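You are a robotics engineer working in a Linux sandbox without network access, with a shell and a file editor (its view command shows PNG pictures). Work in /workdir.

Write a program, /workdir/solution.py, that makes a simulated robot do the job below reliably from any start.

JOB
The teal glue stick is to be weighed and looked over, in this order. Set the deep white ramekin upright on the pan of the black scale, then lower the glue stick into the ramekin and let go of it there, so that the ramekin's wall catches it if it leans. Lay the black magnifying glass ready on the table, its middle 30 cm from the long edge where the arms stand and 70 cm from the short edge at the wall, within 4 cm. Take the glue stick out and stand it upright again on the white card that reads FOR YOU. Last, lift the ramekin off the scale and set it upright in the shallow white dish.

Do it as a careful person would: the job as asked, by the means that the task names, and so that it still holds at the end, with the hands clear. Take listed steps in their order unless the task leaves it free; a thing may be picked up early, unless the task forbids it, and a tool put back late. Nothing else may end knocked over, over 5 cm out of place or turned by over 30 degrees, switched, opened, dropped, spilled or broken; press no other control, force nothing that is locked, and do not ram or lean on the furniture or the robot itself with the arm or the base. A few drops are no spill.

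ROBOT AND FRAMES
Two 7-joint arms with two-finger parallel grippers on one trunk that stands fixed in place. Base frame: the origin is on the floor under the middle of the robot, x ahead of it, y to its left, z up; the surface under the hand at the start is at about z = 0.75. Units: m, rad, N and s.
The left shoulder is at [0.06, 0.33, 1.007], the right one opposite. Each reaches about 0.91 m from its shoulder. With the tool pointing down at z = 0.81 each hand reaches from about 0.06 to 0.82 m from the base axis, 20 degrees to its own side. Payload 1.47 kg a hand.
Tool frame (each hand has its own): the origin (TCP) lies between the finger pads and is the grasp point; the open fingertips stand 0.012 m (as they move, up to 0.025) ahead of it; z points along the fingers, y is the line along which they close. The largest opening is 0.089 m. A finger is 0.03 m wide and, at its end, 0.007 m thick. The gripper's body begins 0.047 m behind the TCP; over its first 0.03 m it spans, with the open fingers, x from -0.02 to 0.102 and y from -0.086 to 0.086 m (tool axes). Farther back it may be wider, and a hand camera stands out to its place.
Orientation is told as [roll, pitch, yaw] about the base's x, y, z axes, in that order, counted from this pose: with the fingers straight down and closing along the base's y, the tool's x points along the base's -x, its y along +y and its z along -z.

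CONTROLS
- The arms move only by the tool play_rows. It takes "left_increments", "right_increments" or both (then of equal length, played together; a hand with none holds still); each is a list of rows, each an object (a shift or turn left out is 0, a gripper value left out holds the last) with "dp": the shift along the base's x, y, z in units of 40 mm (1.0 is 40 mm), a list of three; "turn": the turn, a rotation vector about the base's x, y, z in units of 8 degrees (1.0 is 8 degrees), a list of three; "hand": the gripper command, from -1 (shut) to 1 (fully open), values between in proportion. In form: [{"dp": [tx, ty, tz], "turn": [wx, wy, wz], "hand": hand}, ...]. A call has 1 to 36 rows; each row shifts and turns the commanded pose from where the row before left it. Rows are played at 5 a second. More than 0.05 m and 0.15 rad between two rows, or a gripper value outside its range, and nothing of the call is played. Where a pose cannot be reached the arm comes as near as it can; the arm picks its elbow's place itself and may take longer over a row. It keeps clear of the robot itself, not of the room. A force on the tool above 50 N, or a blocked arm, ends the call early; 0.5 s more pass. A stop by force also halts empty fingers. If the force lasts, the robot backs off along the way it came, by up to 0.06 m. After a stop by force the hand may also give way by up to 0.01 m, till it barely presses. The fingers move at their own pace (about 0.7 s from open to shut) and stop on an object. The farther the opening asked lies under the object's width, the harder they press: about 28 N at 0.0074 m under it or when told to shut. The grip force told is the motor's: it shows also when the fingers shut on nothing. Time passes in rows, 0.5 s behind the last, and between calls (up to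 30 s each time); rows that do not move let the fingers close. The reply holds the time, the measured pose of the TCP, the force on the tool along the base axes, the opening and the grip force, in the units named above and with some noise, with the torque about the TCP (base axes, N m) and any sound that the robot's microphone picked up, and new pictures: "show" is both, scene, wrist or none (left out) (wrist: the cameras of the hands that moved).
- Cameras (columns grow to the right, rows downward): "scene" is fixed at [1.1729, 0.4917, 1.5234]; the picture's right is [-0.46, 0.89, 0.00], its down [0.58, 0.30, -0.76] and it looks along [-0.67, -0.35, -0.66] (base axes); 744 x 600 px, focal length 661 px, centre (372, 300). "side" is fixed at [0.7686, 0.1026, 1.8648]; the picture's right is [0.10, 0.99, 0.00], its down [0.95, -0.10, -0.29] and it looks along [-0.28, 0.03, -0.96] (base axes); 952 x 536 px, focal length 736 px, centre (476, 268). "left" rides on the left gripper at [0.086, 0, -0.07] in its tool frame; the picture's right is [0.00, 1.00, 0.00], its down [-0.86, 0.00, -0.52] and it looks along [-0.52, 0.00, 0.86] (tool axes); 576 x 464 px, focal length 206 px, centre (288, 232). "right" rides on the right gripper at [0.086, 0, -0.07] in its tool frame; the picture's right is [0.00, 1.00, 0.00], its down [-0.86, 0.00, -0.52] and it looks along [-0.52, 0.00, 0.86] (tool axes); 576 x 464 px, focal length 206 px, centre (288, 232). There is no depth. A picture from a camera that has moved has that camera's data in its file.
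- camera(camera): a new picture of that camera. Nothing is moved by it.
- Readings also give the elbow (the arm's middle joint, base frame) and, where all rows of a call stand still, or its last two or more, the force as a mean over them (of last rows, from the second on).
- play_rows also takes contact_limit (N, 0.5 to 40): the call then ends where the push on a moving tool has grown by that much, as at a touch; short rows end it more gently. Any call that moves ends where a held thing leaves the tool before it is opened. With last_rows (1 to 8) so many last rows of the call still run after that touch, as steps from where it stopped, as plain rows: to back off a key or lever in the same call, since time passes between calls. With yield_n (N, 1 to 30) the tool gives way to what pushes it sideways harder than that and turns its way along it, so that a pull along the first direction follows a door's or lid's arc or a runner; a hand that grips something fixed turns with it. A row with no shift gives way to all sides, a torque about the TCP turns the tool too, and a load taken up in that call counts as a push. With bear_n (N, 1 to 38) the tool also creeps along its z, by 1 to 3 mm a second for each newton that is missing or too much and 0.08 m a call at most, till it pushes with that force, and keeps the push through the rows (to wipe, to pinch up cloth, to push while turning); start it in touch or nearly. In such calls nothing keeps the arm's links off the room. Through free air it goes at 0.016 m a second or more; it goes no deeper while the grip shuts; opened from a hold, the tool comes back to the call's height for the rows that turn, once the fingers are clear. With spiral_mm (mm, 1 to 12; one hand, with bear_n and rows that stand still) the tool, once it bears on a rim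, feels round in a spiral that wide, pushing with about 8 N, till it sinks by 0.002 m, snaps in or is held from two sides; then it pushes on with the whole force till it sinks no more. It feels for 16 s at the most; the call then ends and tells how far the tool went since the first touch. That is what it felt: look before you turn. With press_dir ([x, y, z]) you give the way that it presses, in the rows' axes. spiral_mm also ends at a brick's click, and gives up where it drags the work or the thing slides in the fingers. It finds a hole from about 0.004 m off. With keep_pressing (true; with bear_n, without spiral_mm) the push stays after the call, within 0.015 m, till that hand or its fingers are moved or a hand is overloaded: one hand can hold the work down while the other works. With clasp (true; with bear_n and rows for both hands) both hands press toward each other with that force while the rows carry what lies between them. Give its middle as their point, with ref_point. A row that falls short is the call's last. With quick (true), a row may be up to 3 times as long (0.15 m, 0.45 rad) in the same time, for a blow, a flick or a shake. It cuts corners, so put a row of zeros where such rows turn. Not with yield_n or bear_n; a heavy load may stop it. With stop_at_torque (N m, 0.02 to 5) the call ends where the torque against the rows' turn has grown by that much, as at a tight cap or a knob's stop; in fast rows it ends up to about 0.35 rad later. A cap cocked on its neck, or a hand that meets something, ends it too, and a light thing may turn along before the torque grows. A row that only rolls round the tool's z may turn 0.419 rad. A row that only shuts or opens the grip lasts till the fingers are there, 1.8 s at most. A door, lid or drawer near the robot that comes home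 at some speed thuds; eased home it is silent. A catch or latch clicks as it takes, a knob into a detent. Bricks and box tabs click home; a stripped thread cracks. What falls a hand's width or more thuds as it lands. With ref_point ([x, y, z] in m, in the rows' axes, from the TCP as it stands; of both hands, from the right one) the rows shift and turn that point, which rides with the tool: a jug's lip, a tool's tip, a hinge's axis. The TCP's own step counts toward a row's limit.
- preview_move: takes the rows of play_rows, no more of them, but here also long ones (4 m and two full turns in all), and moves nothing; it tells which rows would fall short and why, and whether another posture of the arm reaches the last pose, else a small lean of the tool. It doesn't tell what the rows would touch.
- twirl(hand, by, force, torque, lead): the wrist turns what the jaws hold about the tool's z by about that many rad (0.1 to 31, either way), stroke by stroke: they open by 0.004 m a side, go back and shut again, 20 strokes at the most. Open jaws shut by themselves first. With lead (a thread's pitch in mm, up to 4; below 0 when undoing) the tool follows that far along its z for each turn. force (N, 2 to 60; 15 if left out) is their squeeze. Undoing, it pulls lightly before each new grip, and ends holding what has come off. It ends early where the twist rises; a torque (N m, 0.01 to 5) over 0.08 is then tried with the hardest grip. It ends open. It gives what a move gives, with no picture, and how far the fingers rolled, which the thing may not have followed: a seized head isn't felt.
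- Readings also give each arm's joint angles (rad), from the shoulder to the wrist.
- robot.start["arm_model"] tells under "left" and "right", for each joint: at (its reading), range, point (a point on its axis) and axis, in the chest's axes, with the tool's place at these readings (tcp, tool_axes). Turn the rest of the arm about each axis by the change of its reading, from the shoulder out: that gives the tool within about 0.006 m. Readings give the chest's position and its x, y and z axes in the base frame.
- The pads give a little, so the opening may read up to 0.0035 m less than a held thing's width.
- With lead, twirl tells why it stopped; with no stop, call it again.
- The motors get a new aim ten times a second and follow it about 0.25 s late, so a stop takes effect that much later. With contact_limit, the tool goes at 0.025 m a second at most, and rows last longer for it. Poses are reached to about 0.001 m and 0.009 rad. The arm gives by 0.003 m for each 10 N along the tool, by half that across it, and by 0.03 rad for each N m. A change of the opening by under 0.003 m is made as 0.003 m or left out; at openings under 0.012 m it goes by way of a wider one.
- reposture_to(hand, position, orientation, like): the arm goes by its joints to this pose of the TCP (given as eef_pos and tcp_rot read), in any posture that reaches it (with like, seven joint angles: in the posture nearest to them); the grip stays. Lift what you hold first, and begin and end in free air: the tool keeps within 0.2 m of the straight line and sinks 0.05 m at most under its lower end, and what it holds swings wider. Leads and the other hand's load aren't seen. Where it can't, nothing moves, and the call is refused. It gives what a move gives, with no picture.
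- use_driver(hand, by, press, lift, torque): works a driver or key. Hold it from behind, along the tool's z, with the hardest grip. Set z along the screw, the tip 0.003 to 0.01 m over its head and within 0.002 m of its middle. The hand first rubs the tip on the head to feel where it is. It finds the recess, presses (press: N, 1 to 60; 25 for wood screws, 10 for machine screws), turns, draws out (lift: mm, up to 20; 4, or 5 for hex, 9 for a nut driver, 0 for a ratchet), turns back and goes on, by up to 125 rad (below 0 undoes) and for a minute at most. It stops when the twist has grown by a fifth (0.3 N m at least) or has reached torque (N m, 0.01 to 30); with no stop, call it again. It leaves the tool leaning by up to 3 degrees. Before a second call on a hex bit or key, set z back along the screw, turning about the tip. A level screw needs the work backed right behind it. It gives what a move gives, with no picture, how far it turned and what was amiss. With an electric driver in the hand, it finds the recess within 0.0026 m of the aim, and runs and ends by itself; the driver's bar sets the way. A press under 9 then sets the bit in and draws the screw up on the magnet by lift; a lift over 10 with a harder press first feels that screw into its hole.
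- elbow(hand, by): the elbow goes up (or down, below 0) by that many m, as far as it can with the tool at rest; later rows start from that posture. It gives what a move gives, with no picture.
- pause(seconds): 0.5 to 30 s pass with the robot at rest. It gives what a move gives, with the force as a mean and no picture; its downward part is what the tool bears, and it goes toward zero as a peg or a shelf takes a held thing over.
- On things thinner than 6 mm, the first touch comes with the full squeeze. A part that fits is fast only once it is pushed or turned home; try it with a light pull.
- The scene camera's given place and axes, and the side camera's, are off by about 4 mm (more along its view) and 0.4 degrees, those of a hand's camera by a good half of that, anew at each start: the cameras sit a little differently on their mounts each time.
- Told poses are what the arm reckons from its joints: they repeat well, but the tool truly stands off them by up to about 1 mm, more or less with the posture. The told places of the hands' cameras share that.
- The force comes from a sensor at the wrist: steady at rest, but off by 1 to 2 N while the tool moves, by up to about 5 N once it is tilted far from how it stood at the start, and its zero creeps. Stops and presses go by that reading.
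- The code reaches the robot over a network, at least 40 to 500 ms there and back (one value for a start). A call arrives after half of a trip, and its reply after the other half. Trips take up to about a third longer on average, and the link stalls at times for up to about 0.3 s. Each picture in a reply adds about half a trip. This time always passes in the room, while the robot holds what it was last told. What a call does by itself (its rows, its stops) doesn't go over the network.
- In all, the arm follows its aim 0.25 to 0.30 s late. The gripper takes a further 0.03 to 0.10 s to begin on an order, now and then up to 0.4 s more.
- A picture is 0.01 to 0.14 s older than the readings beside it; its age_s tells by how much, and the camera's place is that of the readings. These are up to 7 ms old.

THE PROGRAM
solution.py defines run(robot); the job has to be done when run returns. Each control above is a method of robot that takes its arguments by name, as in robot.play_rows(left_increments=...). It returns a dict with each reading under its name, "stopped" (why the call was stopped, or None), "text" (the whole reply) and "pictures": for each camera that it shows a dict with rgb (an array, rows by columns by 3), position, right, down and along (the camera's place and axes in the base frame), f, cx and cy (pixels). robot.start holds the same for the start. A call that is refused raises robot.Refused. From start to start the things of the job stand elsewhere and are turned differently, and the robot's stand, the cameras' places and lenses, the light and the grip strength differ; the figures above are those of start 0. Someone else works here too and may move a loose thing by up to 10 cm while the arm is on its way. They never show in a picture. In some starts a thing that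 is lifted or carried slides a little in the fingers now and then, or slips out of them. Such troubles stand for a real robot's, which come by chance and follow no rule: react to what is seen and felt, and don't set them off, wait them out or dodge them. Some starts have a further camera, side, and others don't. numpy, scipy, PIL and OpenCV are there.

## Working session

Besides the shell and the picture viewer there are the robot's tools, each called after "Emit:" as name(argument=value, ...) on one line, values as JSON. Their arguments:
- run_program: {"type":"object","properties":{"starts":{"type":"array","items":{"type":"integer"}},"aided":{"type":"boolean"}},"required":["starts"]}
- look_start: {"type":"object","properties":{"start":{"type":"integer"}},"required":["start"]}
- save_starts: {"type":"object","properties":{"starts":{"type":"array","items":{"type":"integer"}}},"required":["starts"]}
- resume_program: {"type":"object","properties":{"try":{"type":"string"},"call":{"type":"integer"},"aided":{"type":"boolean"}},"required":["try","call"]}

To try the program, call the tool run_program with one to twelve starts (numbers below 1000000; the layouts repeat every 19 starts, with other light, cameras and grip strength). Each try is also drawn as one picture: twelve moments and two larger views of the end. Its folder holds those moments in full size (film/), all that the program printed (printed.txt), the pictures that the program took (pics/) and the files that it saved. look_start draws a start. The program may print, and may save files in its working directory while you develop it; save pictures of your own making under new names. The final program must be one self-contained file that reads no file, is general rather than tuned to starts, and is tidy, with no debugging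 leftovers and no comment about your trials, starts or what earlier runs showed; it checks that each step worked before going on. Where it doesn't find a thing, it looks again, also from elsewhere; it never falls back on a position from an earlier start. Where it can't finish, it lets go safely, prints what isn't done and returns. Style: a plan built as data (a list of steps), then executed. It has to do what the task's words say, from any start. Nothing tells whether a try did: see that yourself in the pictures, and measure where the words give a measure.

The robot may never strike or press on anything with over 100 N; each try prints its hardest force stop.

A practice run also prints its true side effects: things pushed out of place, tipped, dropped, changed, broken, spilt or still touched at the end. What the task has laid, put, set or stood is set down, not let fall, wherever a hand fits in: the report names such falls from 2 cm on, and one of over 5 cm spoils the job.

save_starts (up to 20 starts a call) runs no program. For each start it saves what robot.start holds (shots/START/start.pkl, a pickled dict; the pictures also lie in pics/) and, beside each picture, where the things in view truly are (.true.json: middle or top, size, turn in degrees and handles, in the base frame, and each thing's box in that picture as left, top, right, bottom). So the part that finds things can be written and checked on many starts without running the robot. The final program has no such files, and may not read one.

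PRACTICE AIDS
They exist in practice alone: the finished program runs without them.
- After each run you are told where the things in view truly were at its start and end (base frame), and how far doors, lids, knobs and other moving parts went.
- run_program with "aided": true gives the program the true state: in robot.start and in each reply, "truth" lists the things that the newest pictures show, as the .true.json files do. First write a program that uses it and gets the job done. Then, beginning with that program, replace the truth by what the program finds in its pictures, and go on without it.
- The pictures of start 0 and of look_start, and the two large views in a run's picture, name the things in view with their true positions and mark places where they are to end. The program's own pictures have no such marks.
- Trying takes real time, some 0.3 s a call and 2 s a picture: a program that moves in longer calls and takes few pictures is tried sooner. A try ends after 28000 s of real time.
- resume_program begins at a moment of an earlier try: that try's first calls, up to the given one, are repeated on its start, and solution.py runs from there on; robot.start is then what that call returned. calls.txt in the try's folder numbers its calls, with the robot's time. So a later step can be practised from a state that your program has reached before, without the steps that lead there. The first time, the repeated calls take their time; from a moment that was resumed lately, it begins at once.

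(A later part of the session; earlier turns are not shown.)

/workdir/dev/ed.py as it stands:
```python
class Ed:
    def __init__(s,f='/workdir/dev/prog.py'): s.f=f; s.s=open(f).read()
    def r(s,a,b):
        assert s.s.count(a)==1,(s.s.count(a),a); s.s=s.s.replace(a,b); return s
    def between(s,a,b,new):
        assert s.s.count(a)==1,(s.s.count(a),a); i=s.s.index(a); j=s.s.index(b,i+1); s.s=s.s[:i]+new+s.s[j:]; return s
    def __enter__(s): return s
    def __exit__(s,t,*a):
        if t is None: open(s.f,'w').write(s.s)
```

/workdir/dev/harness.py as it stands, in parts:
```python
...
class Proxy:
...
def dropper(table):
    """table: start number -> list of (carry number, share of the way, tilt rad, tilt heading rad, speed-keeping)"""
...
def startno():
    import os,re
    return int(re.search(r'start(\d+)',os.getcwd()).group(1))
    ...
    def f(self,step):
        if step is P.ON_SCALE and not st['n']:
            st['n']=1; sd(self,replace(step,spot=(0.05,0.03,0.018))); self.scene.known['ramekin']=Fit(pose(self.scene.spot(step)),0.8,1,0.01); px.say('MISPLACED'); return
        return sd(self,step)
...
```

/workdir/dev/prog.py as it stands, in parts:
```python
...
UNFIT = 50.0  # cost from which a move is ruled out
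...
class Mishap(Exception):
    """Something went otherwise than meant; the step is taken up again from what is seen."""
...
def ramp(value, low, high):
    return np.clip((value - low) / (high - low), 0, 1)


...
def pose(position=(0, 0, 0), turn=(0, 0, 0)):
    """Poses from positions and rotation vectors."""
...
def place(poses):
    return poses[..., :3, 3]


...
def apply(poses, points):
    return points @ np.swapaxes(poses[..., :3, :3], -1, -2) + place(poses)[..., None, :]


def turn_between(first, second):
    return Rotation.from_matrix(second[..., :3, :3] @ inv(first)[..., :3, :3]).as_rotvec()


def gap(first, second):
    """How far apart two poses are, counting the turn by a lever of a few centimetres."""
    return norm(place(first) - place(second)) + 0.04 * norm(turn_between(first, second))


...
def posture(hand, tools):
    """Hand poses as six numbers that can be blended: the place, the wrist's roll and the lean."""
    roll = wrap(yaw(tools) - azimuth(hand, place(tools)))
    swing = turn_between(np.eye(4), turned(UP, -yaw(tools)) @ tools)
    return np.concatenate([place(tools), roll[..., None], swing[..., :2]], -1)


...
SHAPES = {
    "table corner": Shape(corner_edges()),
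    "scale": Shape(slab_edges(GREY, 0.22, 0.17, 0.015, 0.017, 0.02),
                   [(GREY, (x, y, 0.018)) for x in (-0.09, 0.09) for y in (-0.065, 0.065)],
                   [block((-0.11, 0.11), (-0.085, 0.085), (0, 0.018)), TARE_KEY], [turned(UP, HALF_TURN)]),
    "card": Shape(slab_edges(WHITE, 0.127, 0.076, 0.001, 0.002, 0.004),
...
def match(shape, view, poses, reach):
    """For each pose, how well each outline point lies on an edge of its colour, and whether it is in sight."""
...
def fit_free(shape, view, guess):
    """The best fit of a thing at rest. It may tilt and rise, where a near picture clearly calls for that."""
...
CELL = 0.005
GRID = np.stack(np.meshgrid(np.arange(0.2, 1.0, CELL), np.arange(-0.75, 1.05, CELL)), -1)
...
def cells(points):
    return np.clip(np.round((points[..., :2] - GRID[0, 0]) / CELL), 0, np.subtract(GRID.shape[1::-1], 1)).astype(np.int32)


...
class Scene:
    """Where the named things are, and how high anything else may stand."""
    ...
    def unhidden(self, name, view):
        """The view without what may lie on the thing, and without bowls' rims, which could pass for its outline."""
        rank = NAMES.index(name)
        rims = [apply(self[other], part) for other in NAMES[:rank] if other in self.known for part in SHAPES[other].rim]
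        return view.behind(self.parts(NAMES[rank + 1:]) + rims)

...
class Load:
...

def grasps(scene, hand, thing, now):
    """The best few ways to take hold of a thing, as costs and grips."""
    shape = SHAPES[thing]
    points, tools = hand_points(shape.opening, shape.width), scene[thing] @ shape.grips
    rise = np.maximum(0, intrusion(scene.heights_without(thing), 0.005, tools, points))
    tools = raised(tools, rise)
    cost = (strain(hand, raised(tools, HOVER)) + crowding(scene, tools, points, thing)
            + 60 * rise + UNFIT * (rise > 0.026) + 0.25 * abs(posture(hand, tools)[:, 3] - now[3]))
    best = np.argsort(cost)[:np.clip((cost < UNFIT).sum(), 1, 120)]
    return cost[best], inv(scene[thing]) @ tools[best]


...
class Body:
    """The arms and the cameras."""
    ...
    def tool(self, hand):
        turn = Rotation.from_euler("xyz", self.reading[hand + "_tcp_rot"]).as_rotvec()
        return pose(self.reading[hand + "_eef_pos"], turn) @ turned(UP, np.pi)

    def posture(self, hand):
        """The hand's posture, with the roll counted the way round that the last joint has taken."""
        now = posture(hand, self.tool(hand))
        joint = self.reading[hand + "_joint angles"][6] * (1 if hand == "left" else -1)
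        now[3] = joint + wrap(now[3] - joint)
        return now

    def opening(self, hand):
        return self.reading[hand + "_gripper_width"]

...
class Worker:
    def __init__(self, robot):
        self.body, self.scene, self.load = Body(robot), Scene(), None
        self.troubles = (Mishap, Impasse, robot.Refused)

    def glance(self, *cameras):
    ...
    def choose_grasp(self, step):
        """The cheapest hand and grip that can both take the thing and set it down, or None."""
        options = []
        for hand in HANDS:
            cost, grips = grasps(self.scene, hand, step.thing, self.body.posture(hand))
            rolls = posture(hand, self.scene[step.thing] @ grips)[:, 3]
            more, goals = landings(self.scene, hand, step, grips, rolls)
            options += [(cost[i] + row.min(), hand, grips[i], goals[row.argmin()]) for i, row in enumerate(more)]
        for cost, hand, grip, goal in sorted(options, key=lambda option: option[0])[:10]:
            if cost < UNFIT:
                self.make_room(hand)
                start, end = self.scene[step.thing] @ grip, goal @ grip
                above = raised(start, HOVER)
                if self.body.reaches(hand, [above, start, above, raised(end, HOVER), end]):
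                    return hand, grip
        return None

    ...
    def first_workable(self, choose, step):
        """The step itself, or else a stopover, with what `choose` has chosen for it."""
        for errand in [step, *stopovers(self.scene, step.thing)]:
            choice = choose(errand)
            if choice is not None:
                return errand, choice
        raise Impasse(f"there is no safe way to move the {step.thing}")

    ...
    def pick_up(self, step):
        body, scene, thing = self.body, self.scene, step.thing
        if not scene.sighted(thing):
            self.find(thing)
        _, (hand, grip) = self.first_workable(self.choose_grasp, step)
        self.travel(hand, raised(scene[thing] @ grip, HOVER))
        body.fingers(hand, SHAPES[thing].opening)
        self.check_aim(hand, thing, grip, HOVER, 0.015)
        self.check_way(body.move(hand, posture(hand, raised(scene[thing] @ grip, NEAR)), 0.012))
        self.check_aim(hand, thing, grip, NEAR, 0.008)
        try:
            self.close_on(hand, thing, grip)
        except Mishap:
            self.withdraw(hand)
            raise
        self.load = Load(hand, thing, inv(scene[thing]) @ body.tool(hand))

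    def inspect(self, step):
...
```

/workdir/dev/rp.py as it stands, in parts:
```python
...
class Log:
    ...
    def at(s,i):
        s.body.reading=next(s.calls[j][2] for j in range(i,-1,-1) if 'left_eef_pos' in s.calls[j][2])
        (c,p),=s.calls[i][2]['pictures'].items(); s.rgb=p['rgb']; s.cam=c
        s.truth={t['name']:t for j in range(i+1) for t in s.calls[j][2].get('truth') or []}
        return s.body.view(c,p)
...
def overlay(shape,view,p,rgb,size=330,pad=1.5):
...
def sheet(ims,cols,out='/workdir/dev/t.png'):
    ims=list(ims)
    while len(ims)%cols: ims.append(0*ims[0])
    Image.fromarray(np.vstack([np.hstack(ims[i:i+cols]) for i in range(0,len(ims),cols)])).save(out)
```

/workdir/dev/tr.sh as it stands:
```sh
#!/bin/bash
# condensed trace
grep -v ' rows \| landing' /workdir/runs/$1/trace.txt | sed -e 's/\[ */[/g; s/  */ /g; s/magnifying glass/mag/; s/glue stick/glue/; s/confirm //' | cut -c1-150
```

```bash
cd /workdir/dev; cat > o10.py <<'E'
from rp import *
import glob,os
res={}
for run in sorted(glob.glob('../runs/01[45]*')):
    L=Log(os.path.basename(run))
    for n,i,known,ok in pickle.load(open(run+'/confirms.pkl','rb')):
        v=L.at(i); sc=Scene(); sc.known=known; f=fit_free(SHAPES[n],sc.unhidden(n,v),sc[n])
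        h=place(L.body.tool(L.cam))[2]-place(sc[n])[2]-(0 if SHAPES[n].grips is None else {'ramekin':0.043,'glue stick':0.078,'magnifying glass':0.026}[n])
        held=L.body.opening(L.cam)<0.03
        key=(n,round(place(sc[n])[2]+0.001,2),'held' if held else ('low' if h<0.04 else 'high'))
        res.setdefault(key,[]).append((f.quality,f.seen,gap(f.pose,sc[n]),run[-3:],i))
for k,v in sorted(res.items()):
    a=np.array([x[:3] for x in v]); o=np.argsort(a[:,0])[:3]
    print(k,len(v),'q',np.sort(a[:,0])[:5].round(2),'med',np.median(a[:,0]).round(2),'seen',a[:,1].min().round(2),[v[j][3:] for j in o])
E
python o10.py > o10.a & 
cp prog.py /tmp/prog_before.py; sleep 5
python - <<'E'
from ed import Ed
with Ed() as e:
    e.r('''            if hand == camera:  # only the faces towards the camera: what is held lies before the rest
                parts += [apply(tool, part[part[:, 0] > 0]) for part in gripper]
''','''            if hand == camera:  # of shut fingers only the faces towards the camera: what is held lies before the rest
                shut = self.opening(hand) < 0.03
                parts += [apply(tool, part[part[:, 0] > 0] if shut else part) for part in gripper]
''')
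E
python o10.py > o10.b; wait; cat o10.a; echo; cat o10.b
```

```text
('card', np.float64(0.75), 'held') 19 q [0.92 0.93 0.94 0.94 0.94] med 0.94 seen 0.72 [('208', 109), ('202', 108), ('193', 103)]
('card', np.float64(0.75), 'high') 19 q [0.91 0.93 0.93 0.93 0.93] med 0.94 seen 0.82 [('202', 116), ('206', 111), ('193', 111)]
('dish', np.float64(0.75), 'held') 19 q [0.89 0.89 0.89 0.89 0.9 ] med 0.91 seen 0.48 [('206', 128), ('205', 128), ('202', 133)]
('dish', np.float64(0.75), 'high') 19 q [0.8  0.8  0.8  0.81 0.82] med 0.86 seen 0.48 [('191', 145), ('190', 150), ('207', 135)]
('glue stick', np.float64(0.75), 'high') 57 q [0.6  0.61 0.63 0.63 0.64] med 0.81 seen 1.0 [('191', 120), ('193', 111), ('204', 111)]
('glue stick', np.float64(0.75), 'low') 19 q [0.77 0.8  0.81 0.82 0.83] med 0.86 seen 1.0 [('203', 44), ('199', 44), ('196', 45)]
('glue stick', np.float64(0.77), 'high') 2 q [0.63 0.65] med 0.64 seen 0.94 [('199', 95), ('199', 98)]
('glue stick', np.float64(0.77), 'low') 1 q [0.67] med 0.67 seen 0.94 [('199', 101)]
('glue stick', np.float64(0.78), 'high') 55 q [0.54 0.56 0.56 0.59 0.6 ] med 0.64 seen 0.86 [('200', 59), ('208', 59), ('199', 58)]
('glue stick', np.float64(0.78), 'low') 18 q [0.68 0.69 0.69 0.69 0.69] med 0.7 seen 0.92 [('201', 96), ('195', 118), ('205', 97)]
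('magnifying glass', np.float64(0.75), 'high') 67 q [0.06 0.13 0.58 0.59 0.6 ] med 0.71 seen 0.96 [('200', 73), ('190', 67), ('191', 66)]
('magnifying glass', np.float64(0.75), 'low') 22 q [0.48 0.54 0.57 0.6  0.62] med 0.63 seen 0.75 [('203', 79), ('191', 74), ('194', 80)]
('ramekin', np.float64(0.75), 'high') 40 q [0.1  0.77 0.77 0.78 0.79] med 0.82 seen 0.82 [('197', 16), ('199', 16), ('195', 16)]
('ramekin', np.float64(0.75), 'low') 19 q [0.64 0.67 0.71 0.73 0.75] med 0.77 seen 0.69 [('199', 19), ('195', 19), ('194', 19)]
('ramekin', np.float64(0.77), 'held') 19 q [0.78 0.82 0.83 0.83 0.83] med 0.85 seen 0.62 [('196', 51), ('194', 51), ('205', 51)]
('ramekin', np.float64(0.77), 'high') 95 q [0.68 0.69 0.7  0.72 0.72] med 0.82 seen 0.76 [('206', 136), ('195', 157), ('202', 141)]
('ramekin', np.float64(0.77), 'low') 19 q [0.7  0.71 0.71 0.72 0.73] med 0.74 seen 0.69 [('195', 143), ('192', 122), ('201', 121)]
('scale', np.float64(0.75), 'held') 19 q [0.75 0.79 0.8  0.82 0.83] med 0.85 seen 0.55 [('198', 25), ('199', 25), ('204', 25)]
('scale', np.float64(0.75), 'high') 19 q [0.71 0.77 0.77 0.77 0.78] med 0.81 seen 0.85 [('199', 33), ('191', 33), ('198', 33)]

('card', np.float64(0.75), 'held') 19 q [0.92 0.93 0.94 0.94 0.94] med 0.94 seen 0.72 [('208', 109), ('202', 108), ('193', 103)]
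('card', np.float64(0.75), 'high') 19 q [0.91 0.93 0.93 0.93 0.93] med 0.94 seen 0.82 [('202', 116), ('206', 111), ('193', 111)]
('dish', np.float64(0.75), 'held') 19 q [0.89 0.89 0.89 0.89 0.9 ] med 0.91 seen 0.48 [('206', 128), ('205', 128), ('202', 133)]
('dish', np.float64(0.75), 'high') 19 q [0.8  0.8  0.8  0.81 0.82] med 0.86 seen 0.48 [('191', 145), ('190', 150), ('207', 135)]
('glue stick', np.float64(0.75), 'high') 57 q [0.6  0.61 0.63 0.63 0.64] med 0.81 seen 1.0 [('191', 120), ('193', 111), ('204', 111)]
('glue stick', np.float64(0.75), 'low') 19 q [0.77 0.8  0.81 0.82 0.84] med 0.86 seen 1.0 [('203', 44), ('199', 44), ('196', 45)]
('glue stick', np.float64(0.77), 'high') 2 q [0.63 0.65] med 0.64 seen 0.94 [('199', 95), ('199', 98)]
('glue stick', np.float64(0.77), 'low') 1 q [0.67] med 0.67 seen 0.96 [('199', 101)]
('glue stick', np.float64(0.78), 'high') 55 q [0.54 0.56 0.56 0.59 0.6 ] med 0.64 seen 0.86 [('200', 59), ('208', 59), ('199', 58)]
('glue stick', np.float64(0.78), 'low') 18 q [0.68 0.69 0.69 0.69 0.69] med 0.7 seen 0.92 [('201', 96), ('195', 118), ('203', 111)]
('magnifying glass', np.float64(0.75), 'high') 67 q [0.06 0.13 0.67 0.67 0.67] med 0.71 seen 0.78 [('200', 73), ('190', 67), ('191', 66)]
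('magnifying glass', np.float64(0.75), 'low') 22 q [0.53 0.59 0.6  0.62 0.62] med 0.63 seen 0.55 [('203', 79), ('191', 74), ('202', 70)]
('ramekin', np.float64(0.75), 'high') 40 q [0.1  0.8  0.8  0.8  0.81] med 0.84 seen 0.76 [('197', 16), ('194', 16), ('196', 16)]
('ramekin', np.float64(0.75), 'low') 19 q [0.7  0.72 0.75 0.77 0.78] med 0.8 seen 0.62 [('199', 19), ('195', 19), ('194', 19)]
('ramekin', np.float64(0.77), 'held') 19 q [0.78 0.82 0.83 0.83 0.83] med 0.85 seen 0.62 [('196', 51), ('194', 51), ('205', 51)]
('ramekin', np.float64(0.77), 'high') 95 q [0.68 0.7  0.7  0.72 0.73] med 0.84 seen 0.76 [('206', 136), ('195', 157), ('202', 141)]
('ramekin', np.float64(0.77), 'low') 19 q [0.72 0.73 0.74 0.75 0.76] med 0.78 seen 0.64 [('201', 121), ('195', 143), ('203', 136)]
('scale', np.float64(0.75), 'held') 19 q [0.75 0.79 0.8  0.82 0.83] med 0.85 seen 0.55 [('198', 25), ('199', 25), ('204', 25)]
('scale', np.float64(0.75), 'high') 19 q [0.72 0.77 0.77 0.78 0.79] med 0.81 seen 0.82 [('199', 33), ('191', 33), ('198', 33)]
```

```bash
cd /workdir/dev; cat > o11.py <<'E'
from rp import *
import glob,os
ims=[]
for s,i in [(203,79),(191,74),(202,70),(200,59),(208,59),(199,58)]:
    run,=glob.glob(f'../runs/01[45]_start{s}'); L=Log(os.path.basename(run))
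    for n,j,known,ok in pickle.load(open(run+'/confirms.pkl','rb')):
        if j==i and n in ('glue stick','magnifying glass'):
            v=L.at(i); sc=Scene(); sc.known=known; v=sc.unhidden(n,v); f=fit_free(SHAPES[n],v,sc[n])
            ims.append(overlay(SHAPES[n],v,f.pose,L.rgb,size=420,pad=1.4))
            (good,),(seen,)=match(SHAPES[n],v,f.pose[None],0.002); k=SHAPES[n].outline[:,-1]
            print(s,f.quality,[round(good[(k==x)&(seen>0)].mean(),2) for x in set(k)],np.round(good*seen,1))
sheet(ims,3)
E
python o11.py
```

```text
203 0.5285713170348417 [np.float64(0.53)] [0.5 0.9 0.9 0.9 0.  0.  0.  0.  0.  0.  0.  0.  0.  0.  0.  0.  0.  0.7 0.3 0.3 0.  0.1 0.5 0.  0.  0.7 0.2 0.7 0.  0.  0.3 0.1 0.8 0.9 0.9 0.9 0.8 0.8 0.9 0.8 0.7 0.4 0.5 0.5 0.4 0.8 0.7 0.7 0.7
 0.6 0.5 0.4 0.3 0.3 0.2]
191 0.591739404094219 [np.float64(0.59)] [0.9 0.9 0.9 0.9 0.  0.  0.  0.  0.  0.1 0.  0.  0.  0.  0.  0.  0.  0.9 0.9 0.9 0.4 0.5 0.6 0.  0.  0.6 0.  0.9 0.  0.  0.4 0.3 0.8 0.8 0.5 0.9 0.9 0.9 0.8 0.8 0.5 0.5 0.5 0.8 0.7 0.6 0.6 0.6 0.6
 0.4 0.4 0.4 0.4 0.2 0.6]
202 0.5967417507131787 [np.float64(0.6)] [0.9 0.8 0.8 0.9 0.4 0.  0.  0.6 0.7 0.4 0.  0.6 0.8 0.9 0.8 0.9 0.9 0.9 0.9 0.9 0.8 0.6 0.6 0.4 0.3 0.3 0.4 0.3 0.5 0.4 0.6 0.8 0.  0.  0.  0.9 0.9 0.8 0.8 0.7 0.7 0.6 0.5 0.4 0.2 0.9 0.9 0.9 0.9
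 0.8 0.8 0.7 0.6 0.3 0.4]
200 0.5443554033137167 [np.float64(0.37), np.float64(0.74)] [0.4 0.4 0.4 0.4 0.4 0.4 0.4 0.  0.  0.  0.  0.  0.  0.  0.1 0.5 0.8 0.8 0.8 0.7 0.3 0.5 0.6 0.6 0.6 0.3 0.1 0.  0.  0.8 0.8 0.8 0.9 0.9 0.9 0.9 0.4 0.4 0.4 0.4 0.4 0.2 0.1 0.1 0.7 0.7 0.8 0.8 0.8
 0.9 0.9]
208 0.5563813660209218 [np.float64(0.46), np.float64(0.66)] [0.4 0.4 0.5 0.6 0.6 0.5 0.5 0.  0.  0.  0.  0.  0.  0.  0.  0.2 0.6 0.7 0.6 0.3 0.1 0.4 0.4 0.7 0.7 0.5 0.3 0.1 0.  0.8 0.9 0.9 0.9 0.9 0.9 0.9 0.5 0.6 0.7 0.7 0.4 0.4 0.3 0.3 0.7 0.8 0.8 0.6 0.6
 0.8 0.9]
199 0.5565622118049348 [np.float64(0.38), np.float64(0.75)] [0.4 0.5 0.6 0.5 0.5 0.4 0.4 0.  0.  0.  0.  0.  0.  0.  0.4 0.7 0.9 0.8 0.8 0.5 0.1 0.4 0.4 0.4 0.4 0.4 0.2 0.2 0.1 0.6 0.7 0.8 0.8 0.9 0.9 0.9 0.4 0.4 0.6 0.7 0.5 0.1 0.  0.  0.8 0.8 0.9 0.9 0.9
 0.9 0.9]
```

View /workdir/dev/t.png

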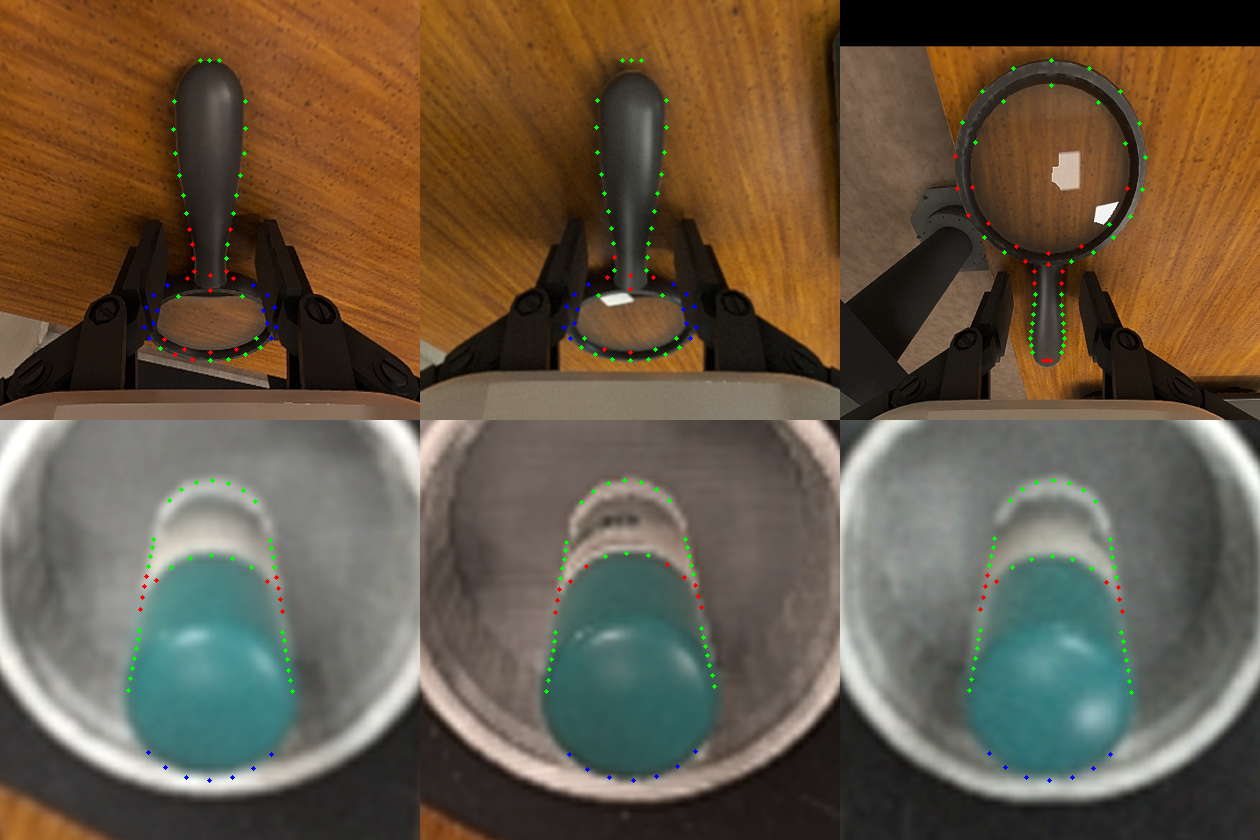

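```bash
cd /workdir/dev; python - <<'E'
from ed import Ed
with Ed() as e:
    e.r('''    return np.clip(np.round((points[..., :2] - GRID[0, 0]) / CELL), 0, np.subtract(GRID.shape[1::-1], 1)).astype(np.int32)
''','''    index = np.round((points[..., :2] - GRID[0, 0]) / CELL)
    return np.clip(index, 0, np.subtract(GRID.shape[1::-1], 1)).astype(np.int32)
''')
    e.r('''def gap(first, second):
    """How far apart two poses are, counting the turn by a lever of a few centimetres."""
    return norm(place(first) - place(second)) + 0.04 * norm(turn_between(first, second))
''','''def gap(first, second):
    """How far apart poses are, counting the turn by a lever of a few centimetres."""
    return norm(place(first) - place(second), axis=-1) + 0.04 * norm(turn_between(first, second), axis=-1)
''')
    e.r('''def grasps(scene, hand, thing, now):
    """The best few ways to take hold of a thing, as costs and grips."""
''','''def grasps(scene, hand, thing, now, misses):
    """The best few ways to take hold of a thing, as costs and grips. Hand poses that have missed cost more."""
''')
    e.r('''            + 60 * rise + UNFIT * (rise > 0.026) + 0.25 * abs(posture(hand, tools)[:, 3] - now[3]))
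''','''            + 60 * rise + UNFIT * (rise > 0.026) + 0.25 * abs(posture(hand, tools)[:, 3] - now[3])
            + sum(ramp(gap(tools, miss), 0.03, 0.01) for miss in misses))
''')
    e.r('''grasps(self.scene, hand, step.thing, self.body.posture(hand))''','''grasps(self.scene, hand, step.thing, self.body.posture(hand), self.misses)''')
    e.r('''        self.body, self.scene, self.load = Body(robot), Scene(), None
''','''        self.body, self.scene, self.load = Body(robot), Scene(), None
        self.misses = []  # hand poses aimed at since the last good grasp
''')
    e.r('''        _, (hand, grip) = self.first_workable(self.choose_grasp, step)
''','''        _, (hand, grip) = self.first_workable(self.choose_grasp, step)
        self.misses.append(scene[thing] @ grip)
''')
    e.r('''        self.load = Load(hand, thing, inv(scene[thing]) @ body.tool(hand))
''','''        self.load, self.misses = Load(hand, thing, inv(scene[thing]) @ body.tool(hand)), []
''')
E
awk 'length>120{print FILENAME": "FNR": "length}' prog.py
cat > /workdir/solution.py <<'E'
import sys; sys.path.insert(0,'/workdir/dev')
import harness, prog as P
T={211:[(2,0.5,0.7,0.0)],214:[(4,0.5,0.7,1.0)],216:[(1,0.5,0.3,1.0),(5,0.3,0.7,2.5)],220:[(2,0.1,0.7,1.5),(6,0.5,0,0)]}
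def fail_three(px):
    f=P.Worker.close_on; st={}
    def g(self,hand,thing,grip):
        st[thing]=st.get(thing,0)+1
        if st[thing]<=3: raise P.Mishap('forced miss')
        return f(self,hand,thing,grip)
    P.Worker.close_on=g
def run(robot):
    s=harness.startno()
    harness.run(robot,fail_three if s==222 else harness.dropper(T),noside=s in (211,220))
E
```

```text
(no output)
```

Emit:
run_program(starts=[222,211,214,216,220], aided=true)

```text
start 222: the program ran to its end; ended at 312 s after 248 calls; force stops 0; side effects: none; picture: runs/016_start222/film.png
truly, at the start (base frame, m): bead bowl middle [0.688, 0.112, 0.773], turned 109.0 degrees; bead scale pan top [0.528, -0.06, 0.768], turned -90.0 degrees; glue stick middle [0.609, 0.295, 0.798], turned 37.0 degrees; magnifying glass middle [0.461, 0.475, 0.759], turned -154.0 degrees; craft table top [0.87, -0.06, 0.75], turned 90.0 degrees; gift card middle [0.505, -0.255, 0.751], turned 145.0 degrees; dish top [0.498, -0.416, 0.758], turned 135.0 degrees; bead scale tare button middle [0.424, -0.115, 0.769], slid to -0.0 (shut 0.0, open 0.002); bead scale middle [0.51, -0.06, 0.759], turned -90.0 degrees; finished badge middle [0.745, 0.26, 0.754], turned -80.0 degrees; press lever middle [0.807, 0.37, 0.94], turned to -0.0 degrees (shut 0.0, open 62.0); rubber stamp middle [0.63, -0.29, 0.786], turned -90.0 degrees
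truly, at the end (base frame, m): bead bowl middle [0.499, -0.416, 0.789], turned 50.0 degrees; bead scale pan top [0.528, -0.06, 0.768], turned -90.0 degrees; glue stick middle [0.504, -0.256, 0.801], turned -7.0 degrees; magnifying glass middle [0.649, 0.09, 0.759], turned 136.0 degrees; craft table top [0.87, -0.06, 0.75], turned 90.0 degrees; gift card middle [0.505, -0.255, 0.751], turned 145.0 degrees; dish top [0.499, -0.416, 0.758], turned 135.0 degrees; bead dish middle [0.499, -0.416, 0.762], turned 135.0 degrees; green travel loom middle [0.628, -0.398, 0.765], turned 178.0 degrees; start key of the curing box middle [0.705, 0.525, 0.849], slid to -0.0 (shut 0.0, open 0.002); rubber stamp middle [0.63, -0.29, 0.786], turned -90.0 degrees; bead scale tare button middle [0.424, -0.115, 0.769], slid to -0.0 (shut 0.0, open 0.002); wired bead bangle middle [0.69, -0.495, 0.757], turned 130.0 degrees
truly, parts that move: bead scale tare button slides from 0 (shut) to 2 (open) mm: -0 at the start, -0 to -0 on the way, -0 at the end; press lever turns from 0 (shut) to 62 (open) degrees: -0 at the start, -0 to -0 on the way, -0 at the end; start key of the curing box slides from 0 (shut) to 2 (open) mm: -0 at the start, -0 to -0 on the way, -0 at the end; curing drawer slides from 0 (shut) to 115 (open) mm: 0 at the start, 0 to 0 on the way, 0 at the end; press ram slides from 0 (shut) to 22 (open) mm: 0 at the start, 0 to 0 on the way, 0 at the end; bead box lid turns from 0 (shut) to 186 (open) degrees: 186 at the start, 186 to 186 on the way, 186 at the end; ink pad lid turns from 0 (shut) to 180 (open) degrees: 180 at the start, 180 to 180 on the way, 180 at the end; sliding die slides from 0 (shut) to 100 (open) mm: 0 at the start, 0 to 0 on the way, 0 at the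 end
[51] forced miss
[60] forced miss
[69] forced miss
[112] forced miss
[122] forced miss
[134] forced miss
[178] forced miss
[186] forced miss
[194] forced miss
[311] The job is done.

start 211: the program ran to its end; ended at 233 s after 163 calls; force stops 0; side effects: none; picture: runs/016_start211/film.png
truly, at the start (base frame, m): bead bowl middle [0.774, 0.208, 0.773], turned 36.0 degrees; bead scale pan top [0.578, -0.01, 0.768], turned -90.0 degrees; glue stick middle [0.444, 0.231, 0.798], turned 36.0 degrees; magnifying glass middle [0.592, 0.405, 0.759], turned -93.0 degrees; craft table top [0.92, -0.01, 0.75], turned 90.0 degrees; gift card middle [0.455, -0.401, 0.751], turned 158.0 degrees; dish top [0.524, -0.254, 0.758], turned 46.0 degrees; bead scale tare button middle [0.474, -0.065, 0.769], slid to -0.0 (shut 0.0, open 0.002); bead scale middle [0.56, -0.01, 0.759], turned -90.0 degrees; bead dish middle [0.524, -0.254, 0.762], turned 46.0 degrees; rubber stamp middle [0.68, -0.24, 0.786], turned -90.0 degrees; ink pad middle [0.74, -0.14, 0.757], turned 90.0 degrees; green travel loom middle [0.678, -0.348, 0.765], turned 178.0 degrees; ink pad lid middle [0.814, -0.14, 0.754], turned to 180.0 degrees (shut 0.0, open 180.0)
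truly, at the end (base frame, m): bead bowl middle [0.525, -0.253, 0.789], turned 8.0 degrees; bead scale pan top [0.578, -0.01, 0.768], turned -90.0 degrees; glue stick middle [0.454, -0.402, 0.801], turned -24.0 degrees; magnifying glass middle [0.698, 0.138, 0.759], turned -30.0 degrees; craft table top [0.92, -0.01, 0.75], turned 90.0 degrees; gift card middle [0.455, -0.401, 0.751], turned 158.0 degrees; dish top [0.526, -0.253, 0.758], turned 45.0 degrees; bead dish middle [0.526, -0.253, 0.762], turned 45.0 degrees; green travel loom middle [0.678, -0.348, 0.765], turned 178.0 degrees
truly, parts that move: bead scale tare button slides from 0 (shut) to 2 (open) mm: -0 at the start, -0 to -0 on the way, -0 at the end; ink pad lid turns from 0 (shut) to 180 (open) degrees: 180 at the start, 180 to 180 on the way, 180 at the end; start key of the curing box slides from 0 (shut) to 2 (open) mm: -0 at the start, -0 to -0 on the way, -0 at the end; curing drawer slides from 0 (shut) to 115 (open) mm: 0 at the start, 0 to 0 on the way, 0 at the end; press lever turns from 0 (shut) to 62 (open) degrees: -0 at the start, -0 to -0 on the way, -0 at the end; press ram slides from 0 (shut) to 22 (open) mm: 0 at the start, 0 to 0 on the way, 0 at the end; sliding die slides from 0 (shut) to 100 (open) mm: 0 at the start, 0 to 0 on the way, 0 at the end; bead box lid turns from 0 (shut) to 186 (open) degrees: 186 at the start, 186 to 186 on the way, 186 at the end
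[92] A move was stopped: forced drop
[233] The job is done.

start 214: the program ran to its end; ended at 596 s after 350 calls; force stops 0; side effects: glue on the floor; glue was dropped, not set down; picture: runs/016_start214/film.png
truly, at the start (base frame, m): bead bowl middle [0.444, 0.254, 0.773], turned 90.0 degrees; bead scale pan top [0.578, -0.06, 0.768], turned -90.0 degrees; glue stick middle [0.683, 0.164, 0.798], turned 127.0 degrees; magnifying glass middle [0.443, 0.463, 0.759], turned -91.0 degrees; craft table top [0.92, -0.06, 0.75], turned 90.0 degrees; gift card middle [0.47, -0.27, 0.751], turned 90.0 degrees; dish top [0.568, -0.288, 0.758], turned -176.0 degrees; bead scale tare button middle [0.474, -0.115, 0.769], slid to -0.0 (shut 0.0, open 0.002); bead scale middle [0.56, -0.06, 0.759], turned -90.0 degrees; bead dish middle [0.568, -0.288, 0.762], turned -176.0 degrees; rubber stamp middle [0.68, -0.29, 0.786], turned -90.0 degrees; ink pad middle [0.74, -0.19, 0.757], turned 90.0 degrees
truly, at the end (base frame, m): bead bowl middle [0.578, -0.059, 0.791], turned 59.0 degrees; bead scale pan top [0.578, -0.06, 0.768], turned -90.0 degrees; glue stick middle [0.209, -0.209, 0.013], turned -95.0 degrees; magnifying glass middle [0.699, 0.085, 0.759], turned -15.0 degrees; craft table top [0.92, -0.06, 0.75], turned 90.0 degrees; gift card middle [0.47, -0.27, 0.751], turned 90.0 degrees; dish top [0.568, -0.288, 0.758], turned -176.0 degrees; bead dish middle [0.568, -0.288, 0.762], turned -176.0 degrees; bead scale tare button middle [0.474, -0.115, 0.769], slid to -0.0 (shut 0.0, open 0.002); green travel loom middle [0.678, -0.398, 0.765], turned 178.0 degrees; rubber stamp middle [0.68, -0.29, 0.786], turned -90.0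 degrees; start key of the curing box middle [0.755, 0.525, 0.849], slid to -0.0 (shut 0.0, open 0.002)
truly, parts that move: bead scale tare button slides from 0 (shut) to 2 (open) mm: -0 at the start, -0 to -0 on the way, -0 at the end; start key of the curing box slides from 0 (shut) to 2 (open) mm: -0 at the start, -0 to -0 on the way, -0 at the end; curing drawer slides from 0 (shut) to 115 (open) mm: 0 at the start, 0 to 0 on the way, 0 at the end; press lever turns from 0 (shut) to 62 (open) degrees: -0 at the start, -0 to -0 on the way, -0 at the end; ink pad lid turns from 0 (shut) to 180 (open) degrees: 180 at the start, 180 to 180 on the way, 180 at the end; bead box lid turns from 0 (shut) to 186 (open) degrees: 186 at the start, 186 to 186 on the way, 186 at the end; press ram slides from 0 (shut) to 22 (open) mm: 0 at the start, 0 to 0 on the way, 0 at the end; sliding die slides from 0 (shut) to 100 (open) mm: 0 at the start, 0 to 0 on the way, 0 at the end
[145] The magnifying glass is not where it was last seen.
[240] The glue stick slipped out of the fingers.
[293] The fingers did not close on the glue stick as they should.
[324] The glue stick is not where it was last seen.
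[355] The glue stick is not where it was last seen.
[380] The hand met something on its way down to the glue stick.
[398] The hand met something on its way down to the glue stick.
[416] The hand met something on its way down to the glue stick.
[435] The hand met something on its way down to the glue stick.
[451] The hand met something on its way down to the glue stick.
[470] The hand met something on its way down to the glue stick.
[488] The hand met something on its way down to the glue stick.
[517] The fingers did not close on the glue stick as they should.
[535] The hand met something on its way down to the glue stick.
[553] The hand met something on its way down to the glue stick.
[571] The hand met something on its way down to the glue stick.
[590] The hand met something on its way down to the glue stick.
[590] Stopping (too many attempts). Not done: stand the glue stick on the card; set the ramekin in the dish

start 216: the program ran to its end; ended at 633 s after 428 calls; force stops 0; side effects: glue on the floor; glue was dropped, not set down; picture: runs/016_start216/film.png
truly, at the start (base frame, m): bead bowl middle [0.445, 0.251, 0.773], turned 12.0 degrees; bead scale pan top [0.578, -0.01, 0.768], turned -90.0 degrees; glue stick middle [0.702, -0.036, 0.798], turned 90.0 degrees; magnifying glass middle [0.546, 0.479, 0.759], turned -32.0 degrees; craft table top [0.92, -0.01, 0.75], turned 90.0 degrees; gift card middle [0.454, -0.343, 0.751], turned -23.0 degrees; dish top [0.59, -0.19, 0.758], turned 90.0 degrees; bead scale tare button middle [0.474, -0.065, 0.769], slid to -0.0 (shut 0.0, open 0.002); bead scale middle [0.56, -0.01, 0.759], turned -90.0 degrees; bead dish middle [0.59, -0.19, 0.762], turned 90.0 degrees
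truly, at the end (base frame, m): bead bowl middle [0.58, -0.009, 0.791], turned -31.0 degrees; bead scale pan top [0.578, -0.01, 0.768], turned -90.0 degrees; glue stick middle [0.263, -0.203, 0.013], turned -134.0 degrees; magnifying glass middle [0.701, 0.139, 0.759], turned -29.0 degrees; craft table top [0.92, -0.01, 0.75], turned 90.0 degrees; gift card middle [0.454, -0.343, 0.751], turned -23.0 degrees; dish top [0.59, -0.19, 0.758], turned 90.0 degrees; bead dish middle [0.59, -0.19, 0.762], turned 90.0 degrees; green travel loom middle [0.678, -0.348, 0.765], turned 178.0 degrees
truly, parts that move: bead scale tare button slides from 0 (shut) to 2 (open) mm: -0 at the start, -0 to -0 on the way, -0 at the end; start key of the curing box slides from 0 (shut) to 2 (open) mm: -0 at the start, -0 to -0 on the way, -0 at the end; curing drawer slides from 0 (shut) to 115 (open) mm: 0 at the start, 0 to 0 on the way, 0 at the end; press lever turns from 0 (shut) to 62 (open) degrees: -0 at the start, -0 to -0 on the way, -0 at the end; press ram slides from 0 (shut) to 22 (open) mm: 0 at the start, 0 to 0 on the way, 0 at the end; sliding die slides from 0 (shut) to 100 (open) mm: 0 at the start, 0 to 0 on the way, 0 at the end; bead box lid turns from 0 (shut) to 186 (open) degrees: 186 at the start, 186 to 186 on the way, 186 at the end; ink pad lid turns from 0 (shut) to 180 (open) degrees: 180 at the start, 180 to 180 on the way, 180 at the end
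[81] The ramekin slipped out of the fingers.
[97] The ramekin is not where it was last seen.
[282] The glue stick slipped out of the fingers.
[310] The hand met something on its way down to the glue stick.
[341] The fingers did not close on the glue stick as they should.
[348] The glue stick is not where it was last seen.
[383] The fingers did not close on the glue stick as they should.
[409] The hand met something on its way down to the glue stick.
[436] The hand met something on its way down to the glue stick.
[462] The hand met something on its way down to the glue stick.
[489] The hand met something on its way down to the glue stick.
[515] The hand met something on its way down to the glue stick.
[522] The glue stick is not where it was last seen.
[545] The hand met something on its way down to the glue stick.
[573] The hand met something on its way down to the glue stick.
[582] The glue stick is not where it was last seen.
[596] The glue stick is not where it was last seen.
[627] The glue stick is not where it was last seen.
[627] Stopping (too many attempts). Not done: stand the glue stick on the card; set the ramekin in the dish

start 220: the program ran to its end; ended at 338 s after 215 calls; force stops 0; side effects: none; picture: runs/016_start220/film.png
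truly, at the start (base frame, m): bead bowl middle [0.798, 0.162, 0.773], turned 76.0 degrees; bead scale pan top [0.578, -0.06, 0.768], turned -90.0 degrees; glue stick middle [0.444, 0.281, 0.798], turned 91.0 degrees; magnifying glass middle [0.59, 0.373, 0.759], turned 60.0 degrees; craft table top [0.92, -0.06, 0.75], turned 90.0 degrees; gift card middle [0.473, -0.42, 0.751], turned 76.0 degrees; dish top [0.502, -0.279, 0.758], turned 76.0 degrees; bead scale tare button middle [0.474, -0.115, 0.769], slid to -0.0 (shut 0.0, open 0.002); bead scale middle [0.56, -0.06, 0.759], turned -90.0 degrees; bead dish middle [0.502, -0.279, 0.762], turned 76.0 degrees; rubber stamp middle [0.68, -0.29, 0.786], turned -90.0 degrees; ink pad middle [0.74, -0.19, 0.757], turned 90.0 degrees
truly, at the end (base frame, m): bead bowl middle [0.503, -0.279, 0.789], turned 101.0 degrees; bead scale pan top [0.578, -0.06, 0.768], turned -90.0 degrees; glue stick middle [0.473, -0.418, 0.801], turned 23.0 degrees; magnifying glass middle [0.703, 0.086, 0.759], turned -30.0 degrees; craft table top [0.92, -0.06, 0.75], turned 90.0 degrees; gift card middle [0.473, -0.42, 0.751], turned 76.0 degrees; dish top [0.502, -0.279, 0.758], turned 76.0 degrees; bead dish middle [0.502, -0.279, 0.762], turned 76.0 degrees; bead scale tare button middle [0.474, -0.115, 0.769], slid to -0.0 (shut 0.0, open 0.002); green travel loom middle [0.678, -0.398, 0.765], turned 178.0 degrees; rubber stamp middle [0.68, -0.29, 0.786], turned -90.0 degrees; start key of the curing box middle [0.755, 0.525, 0.849], slid to -0.0 (shut 0.0, open 0.002)
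truly, parts that move: bead scale tare button slides from 0 (shut) to 2 (open) mm: -0 at the start, -0 to -0 on the way, -0 at the end; start key of the curing box slides from 0 (shut) to 2 (open) mm: -0 at the start, -0 to -0 on the way, -0 at the end; curing drawer slides from 0 (shut) to 115 (open) mm: 0 at the start, 0 to 0 on the way, 0 at the end; press lever turns from 0 (shut) to 62 (open) degrees: -0 at the start, -0 to -0 on the way, -0 at the end; press ram slides from 0 (shut) to 22 (open) mm: 0 at the start, 0 to 0 on the way, 0 at the end; bead box lid turns from 0 (shut) to 186 (open) degrees: 186 at the start, 186 to 186 on the way, 186 at the end; sliding die slides from 0 (shut) to 100 (open) mm: 0 at the start, 0 to 0 on the way, 0 at the end; ink pad lid turns from 0 (shut) to 180 (open) degrees: 180 at the start, 180 to 180 on the way, 180 at the end
[108] The glue stick slipped out of the fingers.
[270] The ramekin slipped out of the fingers.
[282] The ramekin is not where it was last seen.
[336] The job is done.
```

```bash
cd /workdir; for s in 214 216; do echo == $s; dev/tr.sh 016_start$s | sed -n '/FORCED DROP/,$p' | awk '/glue slipped/{f=1} f' | grep -v GRASP | cut -c1-105 | head -24; done
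```

```text
== 214
[240|121] >> The glue slipped out of the fingers.
[241|126] SEARCH glue (0.15,) False [0.529 -0.157 0.88 ] q0.00 s0.00 dinf err [320. 53. 915.] lean 0/90 0
[241|126] SEARCH glue () True [0.867 0.263 0.762] q0.64 s1.00 d4.8 err [610. 467. 750.] lean 90/90 2.8s
[258|132] glue False [0.867 0.263 0.762] q0.64 s1.00 d4.8 err [610. 467. 750.] lean 90/90
[261|137] SEARCH glue (0.15,) True [0.873 0.265 0.762] q0.60 s1.00 d1.5 err [615. 470. 750.] lean 90/90 2
[269|140] glue False [0.873 0.265 0.762] q0.60 s1.00 d1.5 err [615. 470. 750.] lean 90/90
[271|145] SEARCH glue (0.15,) True [0.874 0.259 0.762] q0.57 s1.00 d1.3 err [616. 466. 750.] lean 90/90 1
[281|148] glue False [0.874 0.259 0.762] q0.57 s1.00 d1.3 err [616. 466. 750.] lean 90/90
[283|153] SEARCH glue (0.15,) True [0.873 0.265 0.762] q0.54 s1.00 d1.0 err [616. 471. 750.] lean 90/90 1
[293|156] >> The fingers did not close on the glue as they should.
[300|162] glue True [0.873 0.266 0.762] q0.63 s1.00 d1.5 err [615. 470. 750.] lean 90/90
[303|165] glue False [0.873 0.266 0.762] q0.63 s1.00 d1.5 err [615. 470. 750.] lean 90/90
[306|170] SEARCH glue (0.15,) True [0.873 0.266 0.762] q0.59 s1.00 d1.3 err [616. 469. 750.] lean 90/90 1
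[315|173] glue False [0.873 0.266 0.762] q0.59 s1.00 d1.3 err [616. 469. 750.] lean 90/90
[317|178] SEARCH glue (0.15,) True [0.874 0.265 0.762] q0.54 s1.00 d1.0 err [616. 473. 750.] lean 90/90 1
[324|179] >> The glue is not where it was last seen.
[330|185] glue True [0.873 0.266 0.762] q0.62 s1.00 d1.5 err [616. 470. 750.] lean 90/90
[334|188] glue False [0.873 0.266 0.762] q0.62 s1.00 d1.5 err [616. 470. 750.] lean 90/90
[337|193] SEARCH glue (0.15,) True [0.873 0.265 0.762] q0.58 s1.00 d1.3 err [616. 469. 750.] lean 90/90 1
[346|196] glue False [0.873 0.265 0.762] q0.58 s1.00 d1.3 err [616. 469. 750.] lean 90/90
[348|201] SEARCH glue (0.15,) True [0.874 0.265 0.762] q0.52 s1.00 d1.0 err [616. 473. 750.] lean 90/90 1
[355|202] >> The glue is not where it was last seen.
[362|208] glue False [0.874 0.265 0.762] q0.52 s1.00 d1.0 err [616. 473. 750.] lean 90/90
[364|213] SEARCH glue (0.15,) True [0.873 0.26 0.762] q0.60 s1.00 d1.6 err [616. 465. 750.] lean 90/90 2.
== 216
[282|156] >> The glue slipped out of the fingers.
[283|161] SEARCH glue (0.15,) False [0.548 -0.094 0.889] q0.00 s0.00 dinf err [285. 109. 924.] lean 0/90 
[283|161] SEARCH glue () True [0.866 0.317 0.762] q0.63 s1.00 d4.7 err [555. 513. 750.] lean 90/90 3.7s
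[301|167] glue True [0.874 0.323 0.762] q0.64 s0.88 d1.6 err [563. 520. 750.] lean 90/90
[304|170] glue True [0.875 0.322 0.762] q0.66 s0.82 d1.4 err [564. 520. 750.] lean 90/90
[310|172] >> The hand met something on its way down to the glue.
[317|178] glue True [0.875 0.317 0.762] q0.61 s1.00 d1.5 err [564. 517. 750.] lean 90/90
[320|181] glue False [0.875 0.317 0.762] q0.61 s1.00 d1.5 err [564. 517. 750.] lean 90/90
[322|186] SEARCH glue (0.15,) True [0.875 0.317 0.762] q0.58 s1.00 d1.3 err [564. 517. 750.] lean 90/90 1
[330|189] glue False [0.875 0.317 0.762] q0.58 s1.00 d1.3 err [564. 517. 750.] lean 90/90
[332|194] SEARCH glue (0.15,) True [0.875 0.317 0.762] q0.58 s1.00 d1.3 err [564. 517. 750.] lean 90/90 1
[341|197] >> The fingers did not close on the glue as they should.
[348|203] glue True [0.861 0.316 0.762] q0.60 s0.88 d1.5 err [550. 514. 750.] lean 90/90
[348|203] >> The glue is not where it was last seen.
[354|209] glue False [0.861 0.316 0.762] q0.60 s0.88 d1.5 err [550. 514. 750.] lean 90/90
[356|214] SEARCH glue (0.15,) True [0.857 0.318 0.762] q0.53 s1.00 d1.5 err [546. 516. 750.] lean 90/90 1
[363|217] glue False [0.857 0.318 0.762] q0.53 s1.00 d1.5 err [546. 516. 750.] lean 90/90
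[365|222] SEARCH glue (0.15,) True [0.857 0.318 0.762] q0.53 s1.00 d1.5 err [546. 516. 750.] lean 90/90 1
[373|225] glue False [0.857 0.318 0.762] q0.53 s1.00 d1.5 err [546. 516. 750.] lean 90/90
[375|230] SEARCH glue (0.15,) True [0.857 0.318 0.762] q0.53 s1.00 d1.5 err [546. 516. 750.] lean 90/90 1
[383|233] >> The fingers did not close on the glue as they should.
[390|239] glue False [0.857 0.318 0.762] q0.53 s1.00 d1.5 err [546. 516. 750.] lean 90/90
[392|244] SEARCH glue (0.15,) True [0.858 0.318 0.762] q0.58 s0.86 d1.6 err [546. 515. 750.] lean 90/90 1
[398|247] glue False [0.858 0.318 0.762] q0.58 s0.86 d1.6 err [546. 515. 750.] lean 90/90
```

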